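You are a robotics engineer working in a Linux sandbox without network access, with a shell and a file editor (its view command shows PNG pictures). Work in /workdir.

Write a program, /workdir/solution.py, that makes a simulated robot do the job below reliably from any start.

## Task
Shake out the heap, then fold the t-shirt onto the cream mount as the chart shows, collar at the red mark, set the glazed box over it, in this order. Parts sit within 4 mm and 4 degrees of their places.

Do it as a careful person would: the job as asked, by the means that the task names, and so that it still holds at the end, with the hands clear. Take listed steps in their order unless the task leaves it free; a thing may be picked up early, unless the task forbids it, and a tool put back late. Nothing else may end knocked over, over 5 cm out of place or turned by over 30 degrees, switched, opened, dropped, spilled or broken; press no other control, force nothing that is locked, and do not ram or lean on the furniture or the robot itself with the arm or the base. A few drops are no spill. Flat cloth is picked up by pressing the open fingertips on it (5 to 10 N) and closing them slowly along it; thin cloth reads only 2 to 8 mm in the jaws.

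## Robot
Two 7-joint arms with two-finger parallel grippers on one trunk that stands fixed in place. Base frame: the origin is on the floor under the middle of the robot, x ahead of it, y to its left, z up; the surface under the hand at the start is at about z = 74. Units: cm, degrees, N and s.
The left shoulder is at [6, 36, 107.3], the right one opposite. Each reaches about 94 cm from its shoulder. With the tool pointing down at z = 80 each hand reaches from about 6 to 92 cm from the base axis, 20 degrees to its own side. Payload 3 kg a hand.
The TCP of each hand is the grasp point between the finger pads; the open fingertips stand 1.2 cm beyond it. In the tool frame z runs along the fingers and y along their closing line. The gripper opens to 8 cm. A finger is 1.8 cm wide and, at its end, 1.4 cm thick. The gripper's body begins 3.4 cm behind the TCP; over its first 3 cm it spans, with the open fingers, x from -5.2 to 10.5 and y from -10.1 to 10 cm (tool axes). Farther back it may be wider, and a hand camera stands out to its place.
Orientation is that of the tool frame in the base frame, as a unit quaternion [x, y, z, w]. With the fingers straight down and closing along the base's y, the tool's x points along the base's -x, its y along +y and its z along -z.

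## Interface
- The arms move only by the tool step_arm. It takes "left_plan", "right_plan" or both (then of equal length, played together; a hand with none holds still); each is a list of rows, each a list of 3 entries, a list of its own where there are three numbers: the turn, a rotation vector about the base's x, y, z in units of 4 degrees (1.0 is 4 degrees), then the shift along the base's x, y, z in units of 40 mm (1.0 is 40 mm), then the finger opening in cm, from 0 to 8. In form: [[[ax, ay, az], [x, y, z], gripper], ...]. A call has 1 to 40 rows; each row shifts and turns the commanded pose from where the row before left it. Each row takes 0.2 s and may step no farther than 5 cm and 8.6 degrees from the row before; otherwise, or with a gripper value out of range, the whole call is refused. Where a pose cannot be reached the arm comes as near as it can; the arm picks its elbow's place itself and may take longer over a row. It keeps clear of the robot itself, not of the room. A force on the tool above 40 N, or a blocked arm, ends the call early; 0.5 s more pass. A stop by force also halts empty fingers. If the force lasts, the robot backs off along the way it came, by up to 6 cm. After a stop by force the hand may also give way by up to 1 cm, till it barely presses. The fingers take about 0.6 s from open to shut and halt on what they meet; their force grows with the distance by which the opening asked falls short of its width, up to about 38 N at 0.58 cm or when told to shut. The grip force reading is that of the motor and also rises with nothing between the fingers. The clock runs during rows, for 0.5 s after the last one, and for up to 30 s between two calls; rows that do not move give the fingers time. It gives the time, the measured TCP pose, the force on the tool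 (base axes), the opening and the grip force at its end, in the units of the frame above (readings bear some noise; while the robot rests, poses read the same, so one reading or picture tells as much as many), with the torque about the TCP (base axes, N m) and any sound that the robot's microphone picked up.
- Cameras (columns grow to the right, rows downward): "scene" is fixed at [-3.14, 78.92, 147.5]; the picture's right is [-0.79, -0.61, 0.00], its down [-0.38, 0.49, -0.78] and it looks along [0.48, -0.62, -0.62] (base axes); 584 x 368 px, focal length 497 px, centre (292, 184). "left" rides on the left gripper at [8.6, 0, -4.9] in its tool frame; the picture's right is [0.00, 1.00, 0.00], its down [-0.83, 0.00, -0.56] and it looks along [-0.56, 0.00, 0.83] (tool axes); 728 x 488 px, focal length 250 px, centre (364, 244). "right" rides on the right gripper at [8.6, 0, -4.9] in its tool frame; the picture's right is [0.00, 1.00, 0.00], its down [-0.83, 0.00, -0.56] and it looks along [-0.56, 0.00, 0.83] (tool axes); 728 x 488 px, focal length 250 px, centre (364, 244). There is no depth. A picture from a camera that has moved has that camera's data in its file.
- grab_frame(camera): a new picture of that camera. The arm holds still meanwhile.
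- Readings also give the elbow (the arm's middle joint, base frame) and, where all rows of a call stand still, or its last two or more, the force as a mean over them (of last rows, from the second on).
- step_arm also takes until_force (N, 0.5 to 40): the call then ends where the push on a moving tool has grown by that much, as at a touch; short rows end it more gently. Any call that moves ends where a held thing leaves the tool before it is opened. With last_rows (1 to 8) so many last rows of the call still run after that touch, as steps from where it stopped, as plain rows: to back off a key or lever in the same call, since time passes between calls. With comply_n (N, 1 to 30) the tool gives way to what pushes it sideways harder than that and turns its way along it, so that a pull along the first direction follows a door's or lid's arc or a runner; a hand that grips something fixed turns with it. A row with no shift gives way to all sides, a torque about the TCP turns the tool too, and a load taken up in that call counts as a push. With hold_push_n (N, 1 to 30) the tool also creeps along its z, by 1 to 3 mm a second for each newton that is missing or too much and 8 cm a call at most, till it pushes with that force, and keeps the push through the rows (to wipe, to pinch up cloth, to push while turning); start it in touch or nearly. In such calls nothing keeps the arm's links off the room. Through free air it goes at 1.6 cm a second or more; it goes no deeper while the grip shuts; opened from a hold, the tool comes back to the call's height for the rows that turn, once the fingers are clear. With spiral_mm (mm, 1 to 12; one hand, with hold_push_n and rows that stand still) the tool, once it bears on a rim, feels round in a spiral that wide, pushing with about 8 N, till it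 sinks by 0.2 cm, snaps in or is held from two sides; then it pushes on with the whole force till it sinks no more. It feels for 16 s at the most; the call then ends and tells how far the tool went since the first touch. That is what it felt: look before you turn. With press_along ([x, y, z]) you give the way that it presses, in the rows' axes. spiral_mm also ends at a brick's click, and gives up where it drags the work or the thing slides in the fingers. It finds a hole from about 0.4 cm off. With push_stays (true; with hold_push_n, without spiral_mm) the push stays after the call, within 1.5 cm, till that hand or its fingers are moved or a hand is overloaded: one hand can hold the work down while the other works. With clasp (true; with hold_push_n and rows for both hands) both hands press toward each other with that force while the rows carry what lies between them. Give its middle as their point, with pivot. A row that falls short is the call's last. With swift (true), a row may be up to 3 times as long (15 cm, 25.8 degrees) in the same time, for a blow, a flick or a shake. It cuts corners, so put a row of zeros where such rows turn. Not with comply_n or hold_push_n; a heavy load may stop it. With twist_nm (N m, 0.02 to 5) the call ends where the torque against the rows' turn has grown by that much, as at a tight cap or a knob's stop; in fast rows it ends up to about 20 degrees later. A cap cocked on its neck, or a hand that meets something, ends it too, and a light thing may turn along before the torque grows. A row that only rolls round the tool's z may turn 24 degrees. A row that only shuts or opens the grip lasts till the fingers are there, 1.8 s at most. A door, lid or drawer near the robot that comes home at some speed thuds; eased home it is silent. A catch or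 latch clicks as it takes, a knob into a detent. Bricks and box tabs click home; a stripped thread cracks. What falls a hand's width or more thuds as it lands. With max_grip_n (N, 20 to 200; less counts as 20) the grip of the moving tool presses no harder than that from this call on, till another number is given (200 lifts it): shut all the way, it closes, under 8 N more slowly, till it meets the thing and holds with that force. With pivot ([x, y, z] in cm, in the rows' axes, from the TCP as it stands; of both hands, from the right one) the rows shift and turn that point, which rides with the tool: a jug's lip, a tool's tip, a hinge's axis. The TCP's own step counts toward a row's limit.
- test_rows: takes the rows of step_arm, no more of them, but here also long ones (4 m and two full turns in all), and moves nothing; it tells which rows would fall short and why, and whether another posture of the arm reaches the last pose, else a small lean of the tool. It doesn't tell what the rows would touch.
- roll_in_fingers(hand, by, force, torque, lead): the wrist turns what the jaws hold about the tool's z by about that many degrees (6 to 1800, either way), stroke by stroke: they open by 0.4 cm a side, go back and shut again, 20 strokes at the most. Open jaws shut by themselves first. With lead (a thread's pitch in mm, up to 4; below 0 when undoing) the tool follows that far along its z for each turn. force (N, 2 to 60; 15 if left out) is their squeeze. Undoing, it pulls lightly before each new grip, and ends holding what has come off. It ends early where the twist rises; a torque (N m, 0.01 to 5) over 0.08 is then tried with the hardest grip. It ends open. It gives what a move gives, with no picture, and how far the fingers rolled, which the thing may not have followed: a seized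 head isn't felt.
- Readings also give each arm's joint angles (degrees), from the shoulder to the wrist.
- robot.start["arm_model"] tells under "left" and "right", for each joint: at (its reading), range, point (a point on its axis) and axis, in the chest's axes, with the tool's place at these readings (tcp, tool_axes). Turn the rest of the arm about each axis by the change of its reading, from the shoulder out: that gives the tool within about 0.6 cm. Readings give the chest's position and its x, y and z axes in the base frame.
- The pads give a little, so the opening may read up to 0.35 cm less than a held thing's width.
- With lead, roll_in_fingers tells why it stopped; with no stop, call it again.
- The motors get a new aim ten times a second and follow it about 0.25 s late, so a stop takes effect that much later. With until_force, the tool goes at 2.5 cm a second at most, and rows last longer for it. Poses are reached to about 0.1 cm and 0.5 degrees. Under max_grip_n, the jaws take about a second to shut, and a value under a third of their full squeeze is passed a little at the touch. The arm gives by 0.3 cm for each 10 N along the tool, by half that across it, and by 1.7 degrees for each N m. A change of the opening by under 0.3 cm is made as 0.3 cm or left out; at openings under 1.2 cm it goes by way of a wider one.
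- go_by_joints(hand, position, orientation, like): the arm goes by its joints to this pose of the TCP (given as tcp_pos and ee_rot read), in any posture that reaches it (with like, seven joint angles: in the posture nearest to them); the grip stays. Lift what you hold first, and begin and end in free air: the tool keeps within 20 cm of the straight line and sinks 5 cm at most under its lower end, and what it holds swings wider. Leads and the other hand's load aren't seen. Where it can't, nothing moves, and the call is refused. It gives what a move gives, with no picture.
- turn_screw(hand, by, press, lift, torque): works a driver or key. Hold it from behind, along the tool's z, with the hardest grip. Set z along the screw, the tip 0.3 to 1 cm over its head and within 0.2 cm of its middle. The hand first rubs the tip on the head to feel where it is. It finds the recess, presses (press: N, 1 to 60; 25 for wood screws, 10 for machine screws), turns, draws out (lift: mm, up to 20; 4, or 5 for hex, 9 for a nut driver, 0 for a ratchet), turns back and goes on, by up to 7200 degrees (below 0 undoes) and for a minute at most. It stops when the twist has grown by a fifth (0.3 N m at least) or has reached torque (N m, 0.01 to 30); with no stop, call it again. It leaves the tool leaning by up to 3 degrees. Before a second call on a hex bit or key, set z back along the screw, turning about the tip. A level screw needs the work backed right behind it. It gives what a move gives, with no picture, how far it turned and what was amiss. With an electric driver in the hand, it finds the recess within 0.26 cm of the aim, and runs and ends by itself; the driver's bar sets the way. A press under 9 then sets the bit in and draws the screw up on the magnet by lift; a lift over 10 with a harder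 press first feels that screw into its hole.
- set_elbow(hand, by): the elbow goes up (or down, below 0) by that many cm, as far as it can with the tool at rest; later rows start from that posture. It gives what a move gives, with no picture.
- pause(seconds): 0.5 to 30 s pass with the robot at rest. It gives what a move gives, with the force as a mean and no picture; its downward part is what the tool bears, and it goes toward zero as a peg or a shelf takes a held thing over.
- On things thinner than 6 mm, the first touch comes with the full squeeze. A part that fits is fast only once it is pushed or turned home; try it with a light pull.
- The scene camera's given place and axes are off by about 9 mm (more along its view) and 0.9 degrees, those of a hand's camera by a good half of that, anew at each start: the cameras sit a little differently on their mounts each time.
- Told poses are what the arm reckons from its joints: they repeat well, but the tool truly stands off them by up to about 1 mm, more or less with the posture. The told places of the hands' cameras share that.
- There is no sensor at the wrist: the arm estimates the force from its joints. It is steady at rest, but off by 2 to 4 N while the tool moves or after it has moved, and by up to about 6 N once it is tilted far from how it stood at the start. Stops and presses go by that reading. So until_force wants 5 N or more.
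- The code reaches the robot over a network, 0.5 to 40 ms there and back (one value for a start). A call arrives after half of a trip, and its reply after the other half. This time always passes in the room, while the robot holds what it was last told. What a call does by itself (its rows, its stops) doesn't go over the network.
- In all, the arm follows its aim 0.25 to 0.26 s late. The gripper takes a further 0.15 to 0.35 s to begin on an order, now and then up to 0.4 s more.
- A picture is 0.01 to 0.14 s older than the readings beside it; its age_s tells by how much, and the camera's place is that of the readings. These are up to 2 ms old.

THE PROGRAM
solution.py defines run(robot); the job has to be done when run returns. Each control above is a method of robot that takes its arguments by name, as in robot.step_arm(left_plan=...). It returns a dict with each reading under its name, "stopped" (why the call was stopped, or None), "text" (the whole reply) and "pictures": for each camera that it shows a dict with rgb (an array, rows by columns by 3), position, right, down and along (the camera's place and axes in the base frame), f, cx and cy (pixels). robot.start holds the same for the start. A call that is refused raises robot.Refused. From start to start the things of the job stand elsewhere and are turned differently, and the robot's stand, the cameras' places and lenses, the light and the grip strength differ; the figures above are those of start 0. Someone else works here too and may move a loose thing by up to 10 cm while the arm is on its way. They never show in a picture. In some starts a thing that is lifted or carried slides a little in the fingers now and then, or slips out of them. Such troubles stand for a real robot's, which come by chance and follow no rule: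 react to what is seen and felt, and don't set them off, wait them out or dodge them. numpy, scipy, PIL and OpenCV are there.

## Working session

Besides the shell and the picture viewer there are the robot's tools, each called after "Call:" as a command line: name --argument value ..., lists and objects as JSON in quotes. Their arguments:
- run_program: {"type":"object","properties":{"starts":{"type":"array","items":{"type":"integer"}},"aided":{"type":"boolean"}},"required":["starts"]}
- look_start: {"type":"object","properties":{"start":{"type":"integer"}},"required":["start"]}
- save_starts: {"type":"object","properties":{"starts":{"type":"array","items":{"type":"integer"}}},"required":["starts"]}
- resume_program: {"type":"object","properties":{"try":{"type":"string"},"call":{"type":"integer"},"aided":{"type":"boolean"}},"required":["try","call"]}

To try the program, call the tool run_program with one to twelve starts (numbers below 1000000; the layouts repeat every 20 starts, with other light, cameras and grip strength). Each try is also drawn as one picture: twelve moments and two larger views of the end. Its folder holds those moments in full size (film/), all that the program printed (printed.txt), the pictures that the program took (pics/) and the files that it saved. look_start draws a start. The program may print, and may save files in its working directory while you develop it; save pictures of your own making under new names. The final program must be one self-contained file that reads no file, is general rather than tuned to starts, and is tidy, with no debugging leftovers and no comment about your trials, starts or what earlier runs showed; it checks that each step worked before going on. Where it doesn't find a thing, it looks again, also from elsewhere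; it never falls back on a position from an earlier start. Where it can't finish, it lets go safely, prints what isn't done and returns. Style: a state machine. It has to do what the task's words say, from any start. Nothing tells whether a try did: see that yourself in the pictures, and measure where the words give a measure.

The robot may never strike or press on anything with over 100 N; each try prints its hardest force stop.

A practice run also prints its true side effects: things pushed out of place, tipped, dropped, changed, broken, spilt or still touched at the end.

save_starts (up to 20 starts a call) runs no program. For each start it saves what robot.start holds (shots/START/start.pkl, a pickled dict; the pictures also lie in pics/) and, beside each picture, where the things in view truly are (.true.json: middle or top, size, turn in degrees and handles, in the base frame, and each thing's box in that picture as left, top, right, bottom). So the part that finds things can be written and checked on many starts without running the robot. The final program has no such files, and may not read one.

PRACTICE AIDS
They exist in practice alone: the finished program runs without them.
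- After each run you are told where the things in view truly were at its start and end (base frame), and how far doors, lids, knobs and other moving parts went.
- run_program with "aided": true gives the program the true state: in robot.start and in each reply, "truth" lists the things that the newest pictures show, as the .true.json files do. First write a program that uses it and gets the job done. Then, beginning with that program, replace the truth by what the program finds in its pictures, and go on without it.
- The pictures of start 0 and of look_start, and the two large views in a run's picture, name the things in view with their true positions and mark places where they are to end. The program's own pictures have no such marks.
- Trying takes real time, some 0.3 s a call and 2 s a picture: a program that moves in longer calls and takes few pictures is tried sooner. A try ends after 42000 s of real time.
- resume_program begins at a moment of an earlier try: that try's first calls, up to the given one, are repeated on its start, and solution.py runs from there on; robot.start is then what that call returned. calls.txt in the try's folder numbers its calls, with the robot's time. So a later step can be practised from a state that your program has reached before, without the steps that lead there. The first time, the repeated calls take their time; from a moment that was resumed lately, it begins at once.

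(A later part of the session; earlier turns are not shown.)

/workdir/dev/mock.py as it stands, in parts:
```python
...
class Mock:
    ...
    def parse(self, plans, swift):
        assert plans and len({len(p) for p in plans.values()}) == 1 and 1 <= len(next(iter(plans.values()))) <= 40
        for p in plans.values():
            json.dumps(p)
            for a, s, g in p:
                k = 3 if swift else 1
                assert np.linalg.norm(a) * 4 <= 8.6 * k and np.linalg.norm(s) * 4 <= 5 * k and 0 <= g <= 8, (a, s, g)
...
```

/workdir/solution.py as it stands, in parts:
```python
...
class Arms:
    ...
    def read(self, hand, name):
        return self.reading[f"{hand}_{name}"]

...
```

```bash
cd /workdir; cp -r src src_v28; cat src/*.py > solution.py; python3 -c "import ast;ast.parse(open('solution.py').read())"; awk 'length>140' solution.py | wc -l; cat src/b_see.py src/c_cloth.py
```

```text
0


# ---------------------------------------------------------------- pictures

RED, GREEN, BLUE = range(3)
WOOD_TINT = np.array([1.25, 1.05, 0.76])


class View:
    """A hand camera's picture. Fix is the camera's offset and turn from where it is told to be; gains undo its colour cast."""

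    def __init__(self, picture, fix, gains=1.0):
        self.picture = picture
        self.rgb = (cv2.GaussianBlur(picture["rgb"].astype(np.float32), (0, 0), 0.8) + 4.0) * np.float32(gains)
        self.f, self.middle = picture["f"], np.array([picture["cx"], picture["cy"]]) - 0.5
        self.correct(fix)

    def correct(self, fix):
        told = np.array([self.picture[k] for k in ("right", "down", "along")]).T
        self.position = self.picture["position"] + told @ fix[:3]
        self.axes = told @ Rot.from_rotvec(fix[3:], degrees=True).as_matrix()

    def project(self, points):
        local = (points - self.position) @ self.axes
        return self.f * local[..., :2] / np.maximum(local[..., 2:], 1e-3) + self.middle

    def ground(self, pixels, rect):
        """Where the rays of these pixels meet the rectangle's plane, in its own axes."""
        rays, normal = at((pixels - self.middle) / self.f, 1.0) @ self.axes.T, at(-(rect.slope @ rect.axes), 1.0)
        return rect.local(self.position + rays * ((at(rect.centre, rect.z) - self.position) @ normal / (rays @ normal))[:, None])

    def sample(self, points):
        """Colours seen at a 2-d array of points, and whether each is in the picture."""
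        pixels = self.project(points).astype(np.float32)
        inside = ((pixels > 1) & (pixels < np.array(self.rgb.shape[1::-1]) - 2)).all(axis=-1)
        return cv2.remap(self.rgb, pixels, None, cv2.INTER_LINEAR, borderMode=cv2.BORDER_REPLICATE), inside


class Grid:
    """A map of the table seen from above: rows run along x, columns along y."""

    def __init__(self, cell):
        self.cell, self.origin = cell, np.array([5.0, -45.0])
        self.points = self.world(np.moveaxis(np.indices((int(95 / cell), int(155 / cell))), 0, -1))

    def world(self, cells):
        return self.origin + self.cell * np.asarray(cells, float)

    def outline(self, mask):
        contour = max(cv2.findContours(mask.astype(np.uint8), cv2.RETR_EXTERNAL, cv2.CHAIN_APPROX_NONE)[0], key=len)
        return self.world(contour[:, 0, ::-1])


COARSE, FINE = Grid(0.5), Grid(0.2)


def search_rect(view, size, z, channel, bands):
    """The level rectangle at which one colour best matches bands of (from, to, weight), measured outward from its edge."""
    colours, inside = view.sample(at(COARSE.points, z))
    shade = np.log(colours[..., channel])
    shade = np.where(inside, shade, np.median(shade[inside])).astype(np.float32)
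    reach = int((norm(np.array(size)) / 2 + 4) / COARSE.cell)
    offsets = (np.moveaxis(np.indices((2 * reach + 1,) * 2), 0, -1) - reach) * COARSE.cell
    best_score, best = -np.inf, None
    for yaw in range(-90, 90, 4):
        rect = Rect(np.zeros(2), yaw, size, z)
        outward = np.abs(rect.local(offsets)) - np.array(size) / 2
        halves = []
        for axis in (0, 1):
            masks = [(outward[..., axis] >= a) & (outward[..., axis] < b) & (outward[..., 1 - axis] < 0) for a, b, _ in bands]
            kernel = sum(weight * mask / mask.sum() for mask, (_, _, weight) in zip(masks, bands))
            halves.append(cv2.filter2D(shade, -1, kernel.astype(np.float32)))
        score = np.minimum(*halves) + 0.3 * np.maximum(*halves)
        cell = np.unravel_index(score.argmax(), score.shape)
        if score[cell] > best_score:
            best_score, best = score[cell], replace(rect, centre=COARSE.world(cell))
    return best


def edge_points(view, rect, reach, count=24):
    """Where bright turns dark across the rectangle's border: pixels, with the outward normal of their side."""
    spots, normals = rect.border(count)
    steps = np.arange(-reach - 0.25, reach + 0.25, 0.03)
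    colours, inside = view.sample(rect.place(spots[:, None] + steps[:, None] * normals[:, None]))
    blue = colours[..., BLUE]
    fall = blue[:, :-12] - blue[:, 12:]
    peak, rows = fall.argmax(axis=1), np.arange(len(spots))
    near = np.abs(np.arange(fall.shape[1]) - peak[:, None]) < 12
    weights = np.maximum(fall - 0.6 * fall[rows, peak][:, None], 1e-6) * near
    offsets = (weights * steps[6:-6]).sum(axis=1) / weights.sum(axis=1)
    good = inside.all(axis=1) & (fall[rows, peak] > 0.1 * blue[rows, peak])
    return view.project(rect.place(spots + offsets[:, None] * normals))[good], normals[good]


def edge_errors(view, rect, pixels, normals):
    return (view.ground(pixels, rect) * normals).sum(axis=1) - np.abs(normals) @ np.array(rect.size) / 2


def fit_rect(view, rect, sides=3):
    """The rectangle moved onto its edges in the picture; None where fewer of its sides show."""
    for reach in (1.2, 0.6, 0.4):
        pixels, normals = edge_points(view, rect, reach)
        if len(pixels) < 14:
            return None

        def errors(p):
            return np.append(edge_errors(view, replace(rect, centre=p[:2], yaw=p[2]), pixels, normals) - p[3], p[3])

        fit = least_squares(errors, [*rect.centre, rect.yaw, 0.0], loss="cauchy", f_scale=0.12)
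        rect = replace(rect, centre=fit.x[:2], yaw=fit.x[2])
    close = normals[np.abs(fit.fun[:-1]) < 0.2]
    shown = np.array([(close @ n > 0.5).sum() >= 8 for n in ([1, 0], [0, 1], [-1, 0], [0, -1])])
    return rect if shown.sum() >= sides and shown[::2].any() and shown[1::2].any() and abs(fit.x[3]) < 0.7 else None


def find_mount(view, last=None):
    """The mount, at or near its last place: it has a dark frame, and is paler than the table where the shirt leaves it bare."""
    rect = (last and fit_rect(view, last, sides=4)
            or fit_rect(view, search_rect(view, MOUNT_SIZE, MOUNT_TOP, GREEN, [(-2, 0, 0.5), (0, 1.5, -1), (2.2, 3.5, 0.5)])))
    if not rect or last and norm(rect.centre - last.centre) > 14:
        return None
    spots, normals = rect.border(24)
    colours, inside = view.sample(rect.place([spots - 0.5 * normals, spots + 3 * normals]))
    pale = inside.all(axis=0) & (colours[0, :, BLUE] > 1.25 * colours[1, :, BLUE])
    return replace(rect, yaw=wrap(rect.yaw, 180)) if pale.mean() > 0.3 else None


def find_box(view, foot=TABLE, sides=3):
    bands = [(-2.6, -1.6, -0.5), (-1.2, 0, 1), (0.4, 1.5, -0.5)]
    return fit_rect(view, search_rect(view, BOX_SIZE, foot + BOX_HEIGHT, BLUE, bands), sides)


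def fit_camera(views, rect, finder, along):
    """The camera's fix, and the rectangle, that make several views of it agree; None if they don't.

    The search begins with the camera shifted along its view by the given distance.
    """
    p = np.array([0, 0, along, 0, 0, 0, *rect.centre, rect.yaw, 0.0])
    for view in views:
        view.correct(p[:6])

    def errors(p, scale):
        fitted, parts = replace(rect, centre=p[6:8], yaw=p[8]), []
        for view in views:
            view.correct(p[:6])
        for view, edge in edges:
            parts.append(edge_errors(view, fitted, *edge) - p[9] * (view.position[2] - rect.z) / 30)
        parts = np.concatenate(parts)
        return np.concatenate([np.sign(parts) * scale * np.sqrt(np.log1p((parts / scale) ** 2)), 0.1 * p[:6], p[9:]])

    for scales in ((1.0, 0.2), (0.2, 0.05)):
        found = [(view, fit_rect(view, rect, sides=4) or finder(view)) for view in views]
        edges = [(view, edge_points(view, replace(r, yaw=wrap(r.yaw, 180, rect.yaw)), 0.4)) for view, r in found if r]
        if len(edges) < 3:
            return None
        for scale in scales:
            p = least_squares(errors, p, args=(scale,)).x
        misfit, rect = np.median(np.abs(errors(p, 1.0))), replace(rect, centre=p[6:8], yaw=p[8])
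    return (p[:6], rect) if misfit < 0.06 and np.abs(p[:6]).max() < 3.2 else None


def fit_rim(views, box):
    """The share of the box's rim that several views agree on, and the rim with the height and slope that they give it."""
    def placed(p):
        return replace(box, centre=p[:2], yaw=p[2], z=p[3], slope=p[4:6])

    def errors(p):
        return np.concatenate([edge_errors(view, placed(p), *edge) - p[6] for view, edge in zip(views, edges)] + [p[6:]])

    p = np.array([*box.centre, box.yaw, box.z, *box.slope, 0.0])
    for reach, scale in ((2.2, 0.4), (1.2, 0.15), (0.7, 0.08)):
        edges = [edge_points(view, placed(p), reach) for view in views]
        p = least_squares(errors, p, loss="cauchy", f_scale=scale, x_scale=[1, 1, 4, 1, 0.1, 0.1, 1]).x
    return (np.abs(errors(p)) < 0.15).sum() / (96 * len(views)), placed(p)


def colour_gains(views, rect):
    """The gains that give the table round this rectangle the tint of wood."""
    outward = (np.abs(rect.local(COARSE.points)) - np.array(rect.size) / 2).max(axis=-1)
    ring = (outward > 4) & (outward < 9)
    colours = np.vstack([colours[inside & ring] for colours, inside in (view.sample(at(COARSE.points, TABLE)) for view in views)])
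    tints = colours / np.cbrt(colours.prod(axis=1, keepdims=True))
    tint = np.median(tints, axis=0)
    for _ in range(5):
        tint = np.median(tints[np.argsort(norm(tints - tint))[:len(tints) // 3]], axis=0)
    return WOOD_TINT / tint


def wood_mask(view):
    """The bare table top on the coarse grid; cloth lying on it counts too."""
    colours, inside = view.sample(at(COARSE.points, TABLE))
    warm = colours[..., RED] / colours[..., BLUE] > 0.86 * WOOD_TINT[RED] / WOOD_TINT[BLUE]
    mask = (inside & warm & (colours[..., GREEN] > 30)).astype(np.uint8)
    return cv2.morphologyEx(mask, cv2.MORPH_OPEN, np.ones((3, 3), np.uint8)) > 0


def largest(mask):
    count, labels, stats, _ = cv2.connectedComponentsWithStats(mask.astype(np.uint8), connectivity=4)
    return labels == 1 + stats[1:, cv2.CC_STAT_AREA].argmax() if count > 1 else mask


def table_edges(views):
    """The x of the table's front edge, the y of its right end and the x of its back edge."""
    top = largest(sum(wood_mask(view).astype(int) for view in views) >= 2)
    xs, ys = COARSE.points[:, 0, 0], COARSE.points[0, :, 1]
    front = np.median(xs[top.argmax(axis=0)][top.sum(axis=0) > 20])
    right = np.median(ys[top.argmax(axis=1)][top.sum(axis=1) > 20])
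    corner = (ys > right + 2) & (ys < right + 26)
    return front, right, np.percentile(xs[::-1][top[::-1].argmax(axis=0)][corner], 85)


def free_depth(view, front, y_low, y_high):
    """The x at which the first thing stands behind the free strip of table between two y."""
    xs, ys = COARSE.points[:, 0, 0], COARSE.points[0, :, 1]
    taken = ~wood_mask(view)[:, (ys > y_low) & (ys < y_high)]
    taken[xs < front + 28] = False
    return np.percentile(xs[taken.argmax(axis=0)], 20) - COARSE.cell / 2


# ---------------------------------------------------------------- the shirt in pictures

SHIRT_HALF_WIDTH = 12.3
SLEEVE_REACH = 20.3
SHIRT_LENGTH = 34.1
SHIRT_TOP = ((0, 33.1), (4.2, SHIRT_LENGTH), (SHIRT_HALF_WIDTH, 30.1))  # neck, collar and shoulder: across from the middle, up from the hem
FOLDED_SIZE = (18.0, 15.0)
STAR_PLACE = (-2.2, 0.0)  # from the middle of the folded shirt, toward the collar and across


def cloth_masks(view, z):
    """The shirt, the star on its front and the bare wood, on the fine grid, and the cells that the picture covers."""
    colours, inside = view.sample(at(FINE.points, z))
    red, green, blue = np.moveaxis(np.log(colours), -1, 0)
    yellow = 2 * green - red - blue
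    wood = inside & (red - blue > 0.3) & (yellow < 0.33)
    cloth = inside & (yellow > np.median(yellow[wood]) + 0.22) & (red - blue > 0.7)
    cloth = cv2.morphologyEx(cloth.astype(np.uint8), cv2.MORPH_OPEN, np.ones((3, 3), np.uint8))
    beside = cv2.morphologyEx(cloth, cv2.MORPH_CLOSE, np.ones((31, 31), np.uint8)) > 0
    star = inside & beside & (blue - red > 0.28) & (colours[..., BLUE] > 45)
    return cv2.morphologyEx(cloth | star, cv2.MORPH_CLOSE, np.ones((3, 3), np.uint8)) > 0, star, wood, inside


class Shape:
    """The shirt as it is seen from above, in front of a given x."""

    def __init__(self, view, z, far):
        cloth, star, _, inside = cloth_masks(view, z)
        self.z, self.mask = z, binary_fill_holes(largest(cloth & (FINE.points[..., 0] < far)))
        self.area, self.star = (self.mask.sum() * FINE.cell ** 2, (star & self.mask).sum() * FINE.cell ** 2)
        self.whole = self.area > 60 and inside[binary_dilation(self.mask, iterations=3)].all()
        self.points = FINE.points[self.mask]
        if self.area > 0:
            self.centre, self.outline = self.points.mean(axis=0), FINE.outline(self.mask)
            self.star_centre = FINE.points[largest(star & self.mask)].mean(axis=0) if self.star else self.centre

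    def corner(self, direction, near=None, radius=4.0):
        """The outline's farthest point in a direction, and the way in which the cloth points there."""
        points = self.outline if near is None else self.outline[norm(self.outline - near) < radius]
        if not len(points):
            raise Trouble("a corner of the shirt is not where it was laid")
        reach = points @ heading(direction)
        tip = points[reach.argmax()]
        tip = points[(reach > reach.max() - 0.25) & (norm(points - tip) < 2)].mean(axis=0)
        return tip, angle_of(tip - self.points[norm(self.points - tip) < 5].mean(axis=0))

    def matches(self, view, point):
        """Whether a close view shows the cloth round a point as this shape has it."""
        cloth, _, wood, _ = cloth_masks(view, self.z)
        near = (cloth | wood) & (norm(FINE.points - point) < 5)
        return (cloth != self.mask)[near].sum() <= 0.2 * near.sum()

    def stays_on(self, mount, view):
        """Whether a view of the mount shows the shirt in this shape, also where glass pales it and gleams hide parts."""
        colours, _ = view.sample(at(FINE.points, self.z))
        warmth, bare = colours[..., RED] / colours[..., BLUE], mount.holds(FINE.points) & ~binary_dilation(self.mask, iterations=5)
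        cloth = warmth > (np.median(warmth[self.mask]) + np.median(warmth[bare])) / 2
        return cloth[bare].mean() < 0.07 and cloth[self.mask].mean() > 0.7

    def hem(self):
        """The corners and the outward direction of a near edge that is straight, as long as the hem and has square sides."""
        ring = self.outline
        bends = cv2.approxPolyDP(ring.astype(np.float32), 0.45, True)[:, 0]
        bends = [int(norm(ring - bend).argmin()) for bend in bends]
        best_error, best = 1.0, None
        for first, last in permutations(bends, 2):
            a, b = ring[first], ring[last]
            width = norm(b - a)
            if abs(width - 2 * SHIRT_HALF_WIDTH) > 3.2:
                continue
            frame = Rect((a + b) / 2, angle_of(b - a), (width, 0), TABLE)
            local = frame.local(np.roll(ring, -first, axis=0))
            inward = np.sign(frame.local(self.centre)[1])
            if abs(wrap(frame.yaw + 90 * inward)) > 50:
                continue
            edge, rest = np.split(local * [1, inward], [(last - first) % len(ring)])
            sides = [part[:np.argmax(norm(part - part[0]) > 5.5) + 1] for part in (rest, rest[::-1])]
            slants = [angle_of((side[-1] - side[len(side) // 4]) * [sign, 1]) - 90 for side, sign in zip(sides, (1, -1))]
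            error = max(np.abs(edge[:, 1]).max() / 1.6, np.abs(slants).max() / 30, abs(sum(slants)) / 42)
            error += abs(width - 2 * SHIRT_HALF_WIDTH) / 12
            if error < best_error:
                best_error, best = error, (a, b, frame.yaw - 90 * inward)
        if not best:
            return None
        a, b, outward = best
        diagonals = [outward + wrap(angle_of(p - q) - outward) / 2 for p, q in ((a, b), (b, a))]
        return [self.corner(d, p)[0] for p, d in zip((a, b), diagonals)], outward

    def distance(self, points):
        """How far points lie outside the outline; below zero inside."""
        if not hasattr(self, "field"):
            self.field = FINE.cell * (distance_transform_edt(~self.mask) - distance_transform_edt(self.mask))
        return map_coordinates(self.field, ((points - FINE.origin) / FINE.cell).T, order=1, mode="nearest")

    def extent(self, frame, axis, low, high):
        """The least and the greatest place of the cloth along one of the frame's axes, within a band of the other."""
        local = frame.local(self.points)
        band = local[(local[:, 1 - axis] >= low) & (local[:, 1 - axis] <= high), axis]
        return (band.min(), band.max()) if len(band) else (np.nan, np.nan)


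def fit_shirt(shape, folds, front):
    """Fits the outline of a shirt whose collar is toward the robot, without its sleeves; folds are side: distance.

    Returns its frame (origin at the middle of the hem, first axis toward the collar), by how much
    it falls short in length, and the misfit of the top, of the sides and of the hem.
    """
    halves = {side: folds.get(side, SHIRT_HALF_WIDTH) for side in (1, -1)}
    across = np.arange(1.0 - min(halves[-1], 11), min(halves[1], 11) - 0.9, 0.5)
    top = np.column_stack([np.interp(np.abs(across), *zip(*SHIRT_TOP)), across])
    hem = np.column_stack([np.zeros_like(across), across])
    sides = np.array([(v, side * half) for side, half in halves.items() for v in np.arange(4, 28 if side in folds else 15, 0.5)])
    weights = np.where(np.abs(sides[:, 1]) < SHIRT_HALF_WIDTH, 0.4, 1.0)

    def parts(p):
        frame = Rect(p[:2], p[2], (0, 0), TABLE)
        points = frame.world(top - [p[3], 0])
        points[:, 0] = np.maximum(points[:, 0], front - 1)  # what hangs over the table's edge looks shorter
        on_top = shape.distance(points)
        on_top = np.where(points[:, 0] > front - 1, on_top, np.maximum(on_top, 0))
        return on_top, shape.distance(frame.world(sides)), shape.distance(frame.world(hem))

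    def errors(p):
        on_top, on_sides, on_hem = parts(p)
        return np.concatenate([0.6 * on_top, weights * on_sides, 0.6 * on_hem, [0.1 * p[3]]])

    p = [*(shape.centre + [17, (halves[1] - halves[-1]) * 0.65]), 180.0, 0.0]
    for scale in (2.0, 0.5):
        p = least_squares(errors, p, loss="soft_l1", f_scale=scale, x_scale=[1, 1, 4, 1]).x
    return Rect(p[:2], p[2], (0, 0), TABLE), p[3], [np.percentile(np.abs(part), 85) for part in parts(p)]


def fit_packet(shape, yaw, widest=FOLDED_SIZE[1] + 2.3):
    """The rectangle that a folded shirt fills, and whether it is neat: of the chart's size, square and with its star in place."""
    rect = Rect(shape.centre, yaw, (0, 0), shape.z)
    for _ in range(3):
        half = np.ptp(rect.local(shape.points), axis=0) / 2
        along, across = np.linspace(-0.7, 0.6, 14) * half[0], np.linspace(-0.7, 0.7, 14) * half[1]
        sides = np.array([shape.extent(rect, 1, v - 0.3, v + 0.3) for v in along])
        ends = np.array([shape.extent(rect, 0, u - 0.3, u + 0.3) for u in across])
        low = np.array([np.nanmedian(ends[:, 0]), np.nanmedian(sides[:, 0])])
        high = np.array([np.nanpercentile(ends[:, 1], 75), np.nanmedian(sides[:, 1])])
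        slope = theilslopes(np.nan_to_num(sides.mean(axis=1)), along)[0]
        rect = Rect(rect.world((low + high) / 2), rect.yaw + math.degrees(slope), tuple(high - low), shape.z)
    outline = rect.local(shape.outline)
    sized = np.abs(np.subtract([rect.size, np.ptp(outline, axis=0)], FOLDED_SIZE)).max() < 2.3 and np.ptp(outline[:, 1]) < widest
    square = (np.abs(outline) - np.array(rect.size) / 2).max() < 1.3 and shape.area > 0.9 * np.prod(rect.size)
    return rect, sized and square and shape.star > 5 and norm(rect.local(shape.star_centre) - STAR_PLACE) < 2


def collar_heights(views, packet):
    """The heights over the table round the collar of a folded shirt: those at which the grain of two views matches best."""
    along, across = np.mgrid[-6.5:0:0.12, -6:6:0.12]
    points = packet.world(np.dstack([along + packet.size[0] / 2, across]))
    heights, scores = np.arange(0, 6, 0.2), []
    for height in heights:
        a, b = (np.log(view.sample(at(points, TABLE + height))[0][..., :2].sum(axis=-1)) for view in views)
        a, b = a - gaussian_filter(a, 3), b - gaussian_filter(b, 3)
        scores.append(gaussian_filter(a * b, 5) / np.sqrt(gaussian_filter(a * a, 5) * gaussian_filter(b * b, 5) + 1e-12))
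    return heights[np.argmax(scores, axis=0)][(along > -5) & (along < -1.5) & (np.abs(across) < 5.5)]
```

```bash
cd /workdir; cat src/d_move.py src/e_job.py
```

```text
# ---------------------------------------------------------------- motion

def pose(xy, z, yaw, pitch=0.0, roll=0.0):
    return np.array([xy[0], xy[1], z, yaw, pitch, roll], float)


def moved(start, x=0.0, y=0.0, z=0.0):
    return start + [x, y, z, 0, 0, 0]


def camera_over(xy, z, yaw=0.0, pitch=22.0):
    """The pose that puts a hand's camera at this place, with the fingers out of its view of what is below."""
    return pose(xy, z, yaw, pitch) - np.append(tool(yaw, pitch).apply([8.6, 0, -4.9]), [0, 0, 0])


def wrist(hand, where):
    """Where the wrist is, from the shoulder, when the hand has this pose."""
    return where[:3] - tool(*where[3:]).apply([0, 0, 20.7]) - SHOULDER[hand]


def within_reach(hand, wish):
    """The pose, drawn in where the arm would be stretched, or put forward where it would be cramped."""
    out = wrist(hand, wish)
    if norm(out) < 36:
        return moved(wish, x=math.sqrt(36 ** 2 - norm(out[1:]) ** 2) - out[0])
    return moved(wish, *(out[:2] * min(0.0, math.sqrt(76 ** 2 - out[2] ** 2) / norm(out[:2]) - 1)))


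def easing_pitch(hand, xy):
    """The pitch that takes the wrist far enough from the shoulder, for a hand that works at this place of the table."""
    out = xy[:2] - SHOULDER[hand][:2]
    return float(np.clip(2.8 * (math.sqrt(max(0.0, 34 ** 2 - out[1] ** 2)) - out[0]), 0, 20))


class Arms:
    """Queues rows for both hands and plays them. A pose is x, y, z, yaw, pitch and roll."""

    def __init__(self, robot):
        self.robot, self.reading = robot, robot.start
        self.sent_gap = {hand: min(8.0, self.read(hand, "finger_gap")) for hand in HANDS}
        self.forget()

    def read(self, hand, name):
        return self.reading[f"{hand}_{name}"]

    def measured(self, hand):
        yaw, roll, pitch = (Rot.from_quat(self.read(hand, "ee_rot")) * tool().inv()).as_euler("ZXY", degrees=True)
        return np.array([*self.read(hand, "tcp_pos"), wrap(yaw, near=-60 * SIDE[hand]), pitch, roll])

    def elbow_out(self, hand):
        """How far the elbow stands outward of the upright plane through shoulder and wrist."""
        across = heading(angle_of(wrist(hand, self.measured(hand))) + 90 * SIDE[hand])
        return (self.read(hand, "elbow") - SHOULDER[hand])[:2] @ across

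    def forget(self):
        """Drops the queued rows and goes on from where the hands are."""
        self.pose, self.gap = {hand: self.measured(hand) for hand in HANDS}, dict(self.sent_gap)
        self.rows, self.used = [(self.pose, self.gap)], set()

    def row(self, poses, gap=None):
        self.pose = {**self.pose, **poses}
        self.gap = {hand: float(gap) if gap is not None and hand in poses else self.gap[hand] for hand in HANDS}
        self.rows.append((self.pose, self.gap))
        self.used |= set(poses)
        return self

    def follow(self, way):
        for poses in way:
            self.row(poses)
        return self

    def line(self, poses, gap=None, step=7.0, turn=16.0):
        starts = self.pose
        changes = {hand: poses[hand] - starts[hand] for hand in poses}
        rows = max(math.ceil(max(norm(c[:3]) / step, norm(c[3:]) / turn, 0.5)) for c in changes.values())
        for share in np.arange(1, rows + 1) / rows:
            self.row({hand: starts[hand] + share * changes[hand] for hand in poses}, gap)
        return self

    def shift(self, hands, gap=None, step=7.0, **by):
        return self.line({hand: moved(self.pose[hand], **by) for hand in hands}, gap, step)

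    def still(self, hands, gap=None, rows=1):
        for _ in range(rows):
            self.row({hand: self.pose[hand] for hand in hands}, gap)
        return self

    def plans(self, rows):
        """The steps from each of these rows to the next, in the units of step_arm."""
        def step(old, new):
            turn = (tool(*new[3:]) * tool(*old[3:]).inv()).as_rotvec(degrees=True)
            return (turn / 4).tolist(), ((new[:3] - old[:3]) / 4).tolist()

        return {f"{hand}_plan": [[*step(old[hand], new[hand]), gap[hand]] for (old, _), (new, gap) in zip(rows, rows[1:])]
                for hand in self.used}

    def reachable(self):
        """Whether the queued rows could be run; they are dropped."""
        picks = np.linspace(0, len(self.rows) - 1, min(len(self.rows), 41)).round().astype(int)
        plans = self.plans([self.rows[pick] for pick in picks])
        self.forget()
        return "fall short" not in self.robot.test_rows(**plans)["text"]

    def play(self, **options):
        """Runs the queued rows; raises Trouble where they are stopped or the hands don't arrive."""
        goals = {hand: self.pose[hand] for hand in self.used}
        self.send(**options)
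        if self.missed(goals):
            self.line(goals, step=3.0, turn=6.0).send()
            if self.missed(goals):
                raise Trouble("a hand did not reach its place")

    def play_or_back_out(self, hand):
        """Runs the queued rows of a hand that holds the box; where they fail, takes it back the way it came."""
        way = [poses[hand] for poses, _ in self.rows]
        try:
            self.play()
        except Trouble:
            if self.read(hand, "finger_gap") > BOX_WALL / 2:
                for where in way[int(norm(way - self.pose[hand]).argmin())::-1]:
                    self.line({hand: where})
                self.send()
            raise

    def missed(self, goals):
        return any(norm((self.pose[h] - goal)[:3]) > 1.2 or norm((self.pose[h] - goal)[3:]) > 5 for h, goal in goals.items())

    def send(self, **options):
        """Runs the queued rows; raises Trouble where they are stopped."""
        self.sent_gap = self.gap
        for plans in [self.plans(self.rows[first:first + 41]) for first in range(0, len(self.rows) - 1, 40)]:
            swift = any(norm(turn) > 2.14 or norm(shift) > 1.24 for plan in plans.values() for turn, shift, _ in plan)
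            self.call(self.robot.step_arm, **plans, **options, **({"swift": True} if swift else {}))

    def take_posture(self, hand, like):
        """Brings the arm's joints near to these angles, with the hand where it is or close by."""
        start = moved(self.pose[hand], z=max(0.0, TABLE + 13 - self.pose[hand][2]))
        for offset in ((0, 0, 0), (0, 3 * SIDE[hand], 4), (-3, 0, 7)):
            where = moved(start, *offset)
            with suppress(Trouble):
                return self.call(self.robot.go_by_joints, hand=hand, position=where[:3].tolist(),
                                 orientation=tool(*where[3:]).as_quat().tolist(), like=like)

    def call(self, control, **arguments):
        try:
            self.reading = control(**arguments)
        except self.robot.Refused as refusal:
            raise Trouble(str(refusal)) from refusal
        finally:
            self.forget()
        if self.reading["stopped"]:
            raise Trouble(self.reading["stopped"])


@dataclass
class Bite:
    """A pinch of cloth: one finger presses on the spot, and the other starts outward of it."""
    spot: np.ndarray
    outward: float
    yaw: float  # of the two ways round for the hand, the one nearer to this is taken
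    lean: float = 0.0
    opening: float = 4.0
    layers: int = 2
    tilt: float = 1.4
    floor: float = TABLE

    def pose(self, lift=0.0):
        """The open hand just above the cloth, tilted so that the outer finger reaches the lowest layer."""
        yaw = wrap(self.outward - 90, 180, self.yaw)
        roll = -self.tilt * (heading(self.outward) @ heading(yaw + 90))
        xy = self.spot + self.opening / 2 * heading(self.outward)
        return pose(xy, self.floor + 1.7 + 0.15 * self.layers + lift, yaw, self.lean, roll)


# ---------------------------------------------------------------- the job

ELBOW_UP = [-7, -12, 0, 125, 0, 67, -7]  # joint angles, alike for both arms
ELBOW_OUT = [-50, 35, 72, 136, -50, 44, 59]
CARRY_PITCH = 10.0  # leaning the hand keeps the elbow from folding to its limit
BOX_TIP = np.array([0, 0, 0.75, 0, 0, 2.0])  # the change of a hand's pose that tips the box for sliding
BOX_FETCHED = (-12, 14)  # where both hands reach the box, from the bay in which it is turned
BOX_BESIDE = (-3, -27)  # where it is tipped up, from the mount
GRIPPER_BODY = [(x, y, -3.4) for x, half in ((-5.2, 10), (3.5, 10), (10.5, 5)) for y in np.linspace(-half, half, 21)]
SHUT_DRAG = 1.65  # shutting fingers draw the whole shirt along by this much
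CARRY_SHEAR = 0.7  # drawing the folded shirt to the mount shifts its collar to the left by this much
NEAREST_X = 21.5  # two hands side by side, with their cameras outward, stay clear of the trunk up to here
LENGTHWISE = 0  # the shirt was laid by its hem, with its collar toward the robot
CROSSWISE = 180  # it was laid by two tips, with its lowest corner toward the robot
MOST_PINCHES = 45
MOST_FAILURES = 10  # of one state in a row
MOST_VISITS = {"park_box": 16, "set_box": 10, "clear_box": 8}


def grip_height(pitch):
    """How far above the rim the TCP stays, so that the inner finger clears the glass."""
    return 0.15 + 0.8 * math.sin(math.radians(pitch))


class Job:
    """Each state is a method that does one step, checks it and returns the next state."""

    def __init__(self, robot):
        self.robot, self.arms = robot, Arms(robot)
        self.fix, self.gains = {hand: np.zeros(6) for hand in HANDS}, {hand: 1.0 for hand in HANDS}
        self.tail = None  # the direction in which the shirt's lowest corner came to lie
        self.middle = 0.0  # the y of the work place
        self.pinches = self.spreads = self.hem_tries = self.nudges = self.strokes = 0
        self.failed = Counter()  # by state, since it last worked

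    # ---- looking

    def view(self, hand):
        return View(self.robot.grab_frame(camera=hand)["pictures"][hand], self.fix[hand], self.gains[hand])

    def travel(self, poses, gap=None):
        """Queues a way to these poses that stays above what stands on the table."""
        arms, safe = self.arms, TABLE + 13
        low = [hand for hand in poses if arms.pose[hand][2] < safe - 1]
        if low:
            arms.line({hand: within_reach(hand, moved(arms.pose[hand], z=safe - arms.pose[hand][2])) for hand in low}, step=4.5)
        arms.line({hand: within_reach(hand, moved(p, z=max(0.0, safe - p[2]))) for hand, p in poses.items()}, gap)
        if any(p[2] < safe for p in poses.values()):
            arms.line(poses, step=4.5)
        return arms

    def untwist(self):
        """Takes an arm that has wound itself up back to its plain posture, high above the table."""
        arms, high = self.arms, {hand: pose((54, 42 * side), TABLE + 37, 0) for hand, side in SIDE.items()}

        def wound():
            return [hand for hand in HANDS if np.abs(arms.read(hand, "joint angles")[2:5:2]).max() > 45 or arms.elbow_out(hand) < -4]

        if wound():
            self.travel(high).send()
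        for hand in wound():
            arms.take_posture(hand, ELBOW_UP)

    def spread_elbows(self):
        """Brings both hands over the work place with the elbows swung outward, so that they can work close together."""
        self.travel(self.pair_at(self.front + 27, TABLE + 14, 32)).play()
        for hand in HANDS:
            if abs(self.arms.elbow_out(hand) - 17) > 3:
                self.arms.take_posture(hand, ELBOW_OUT)

    def look(self, hand, where, gap=8, **others):
        self.travel({hand: within_reach(hand, where), **others}, gap).still([hand]).send()
        return self.view(hand)

    def look_at(self, hand, xy, height, **others):
        """A picture from above a place; one that is far off is seen aslant."""
        ahead = max(0.0, xy[0] - 56)
        return self.look(hand, camera_over((xy[0] - ahead, xy[1]), TABLE + height, pitch=22 - ahead / 2), **others)

    def find(self, hand, finder, near, height, name, **others):
        """Looks for a rectangle from above a place, then from round about it; returns it and the view."""
        for offset in ((0, 0), (4, 12), (4, -12), (-8, 0)):
            view = self.look_at(hand, np.add(near, offset), height, **others)
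            rect = finder(view)
            if rect:
                return rect, view
        raise Trouble(f"the {name} is not to be seen")

    def calibrate(self, hand, finder, near, name):
        """Learns how the hand's camera sits from four views of a rectangle; returns that and the views."""
        rect, first = self.find(hand, finder, near, 44, name)
        aside = 2.0 * (self.failed["survey"] % 4)
        views = [first] + [self.look(hand, camera_over(rect.centre + offset - aside, rect.z + height + aside, -SIDE[hand] * yaw))
                           for yaw, height, offset in ((170, 31, (2, -6)), (85, 25, (5, 0)), (0, 31, (-3, 7)))]
        found = next(filter(None, (fit_camera(views, rect, finder, along) for along in (0, 1.3, -1.3))), None)
        if not found:
            raise Trouble(f"the {hand} camera's views do not agree")
        self.fix[hand], rect = found
        self.gains[hand] = self.gains[hand] * colour_gains(views, rect)
        return rect, [View(view.picture, self.fix[hand], self.gains[hand]) for view in views]

    def survey(self):
        starts = {"left": (45, 55), "right": (45, -8)}
        self.travel({hand: camera_over(xy, TABLE + 44) for hand, xy in starts.items()}, gap=8).play()
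        self.mount, _ = self.calibrate("left", find_mount, starts["left"], "mount")
        self.box, views = self.calibrate("right", find_box, starts["right"], "box")
        self.front, self.right, self.back = table_edges(views)
        if not (self.front < self.mount.centre[0] - 8 and self.back > self.front + 55 and self.right < self.box.centre[1] - 6):
            raise Trouble("the table's edges are not to be seen")
        self.middle = max(self.right + 22.5, 0.0)
        self.bay = np.array([self.front + 30, self.right + 12])
        self.shirt_y = self.mount.centre[1] - 33
        return self.park_box
```

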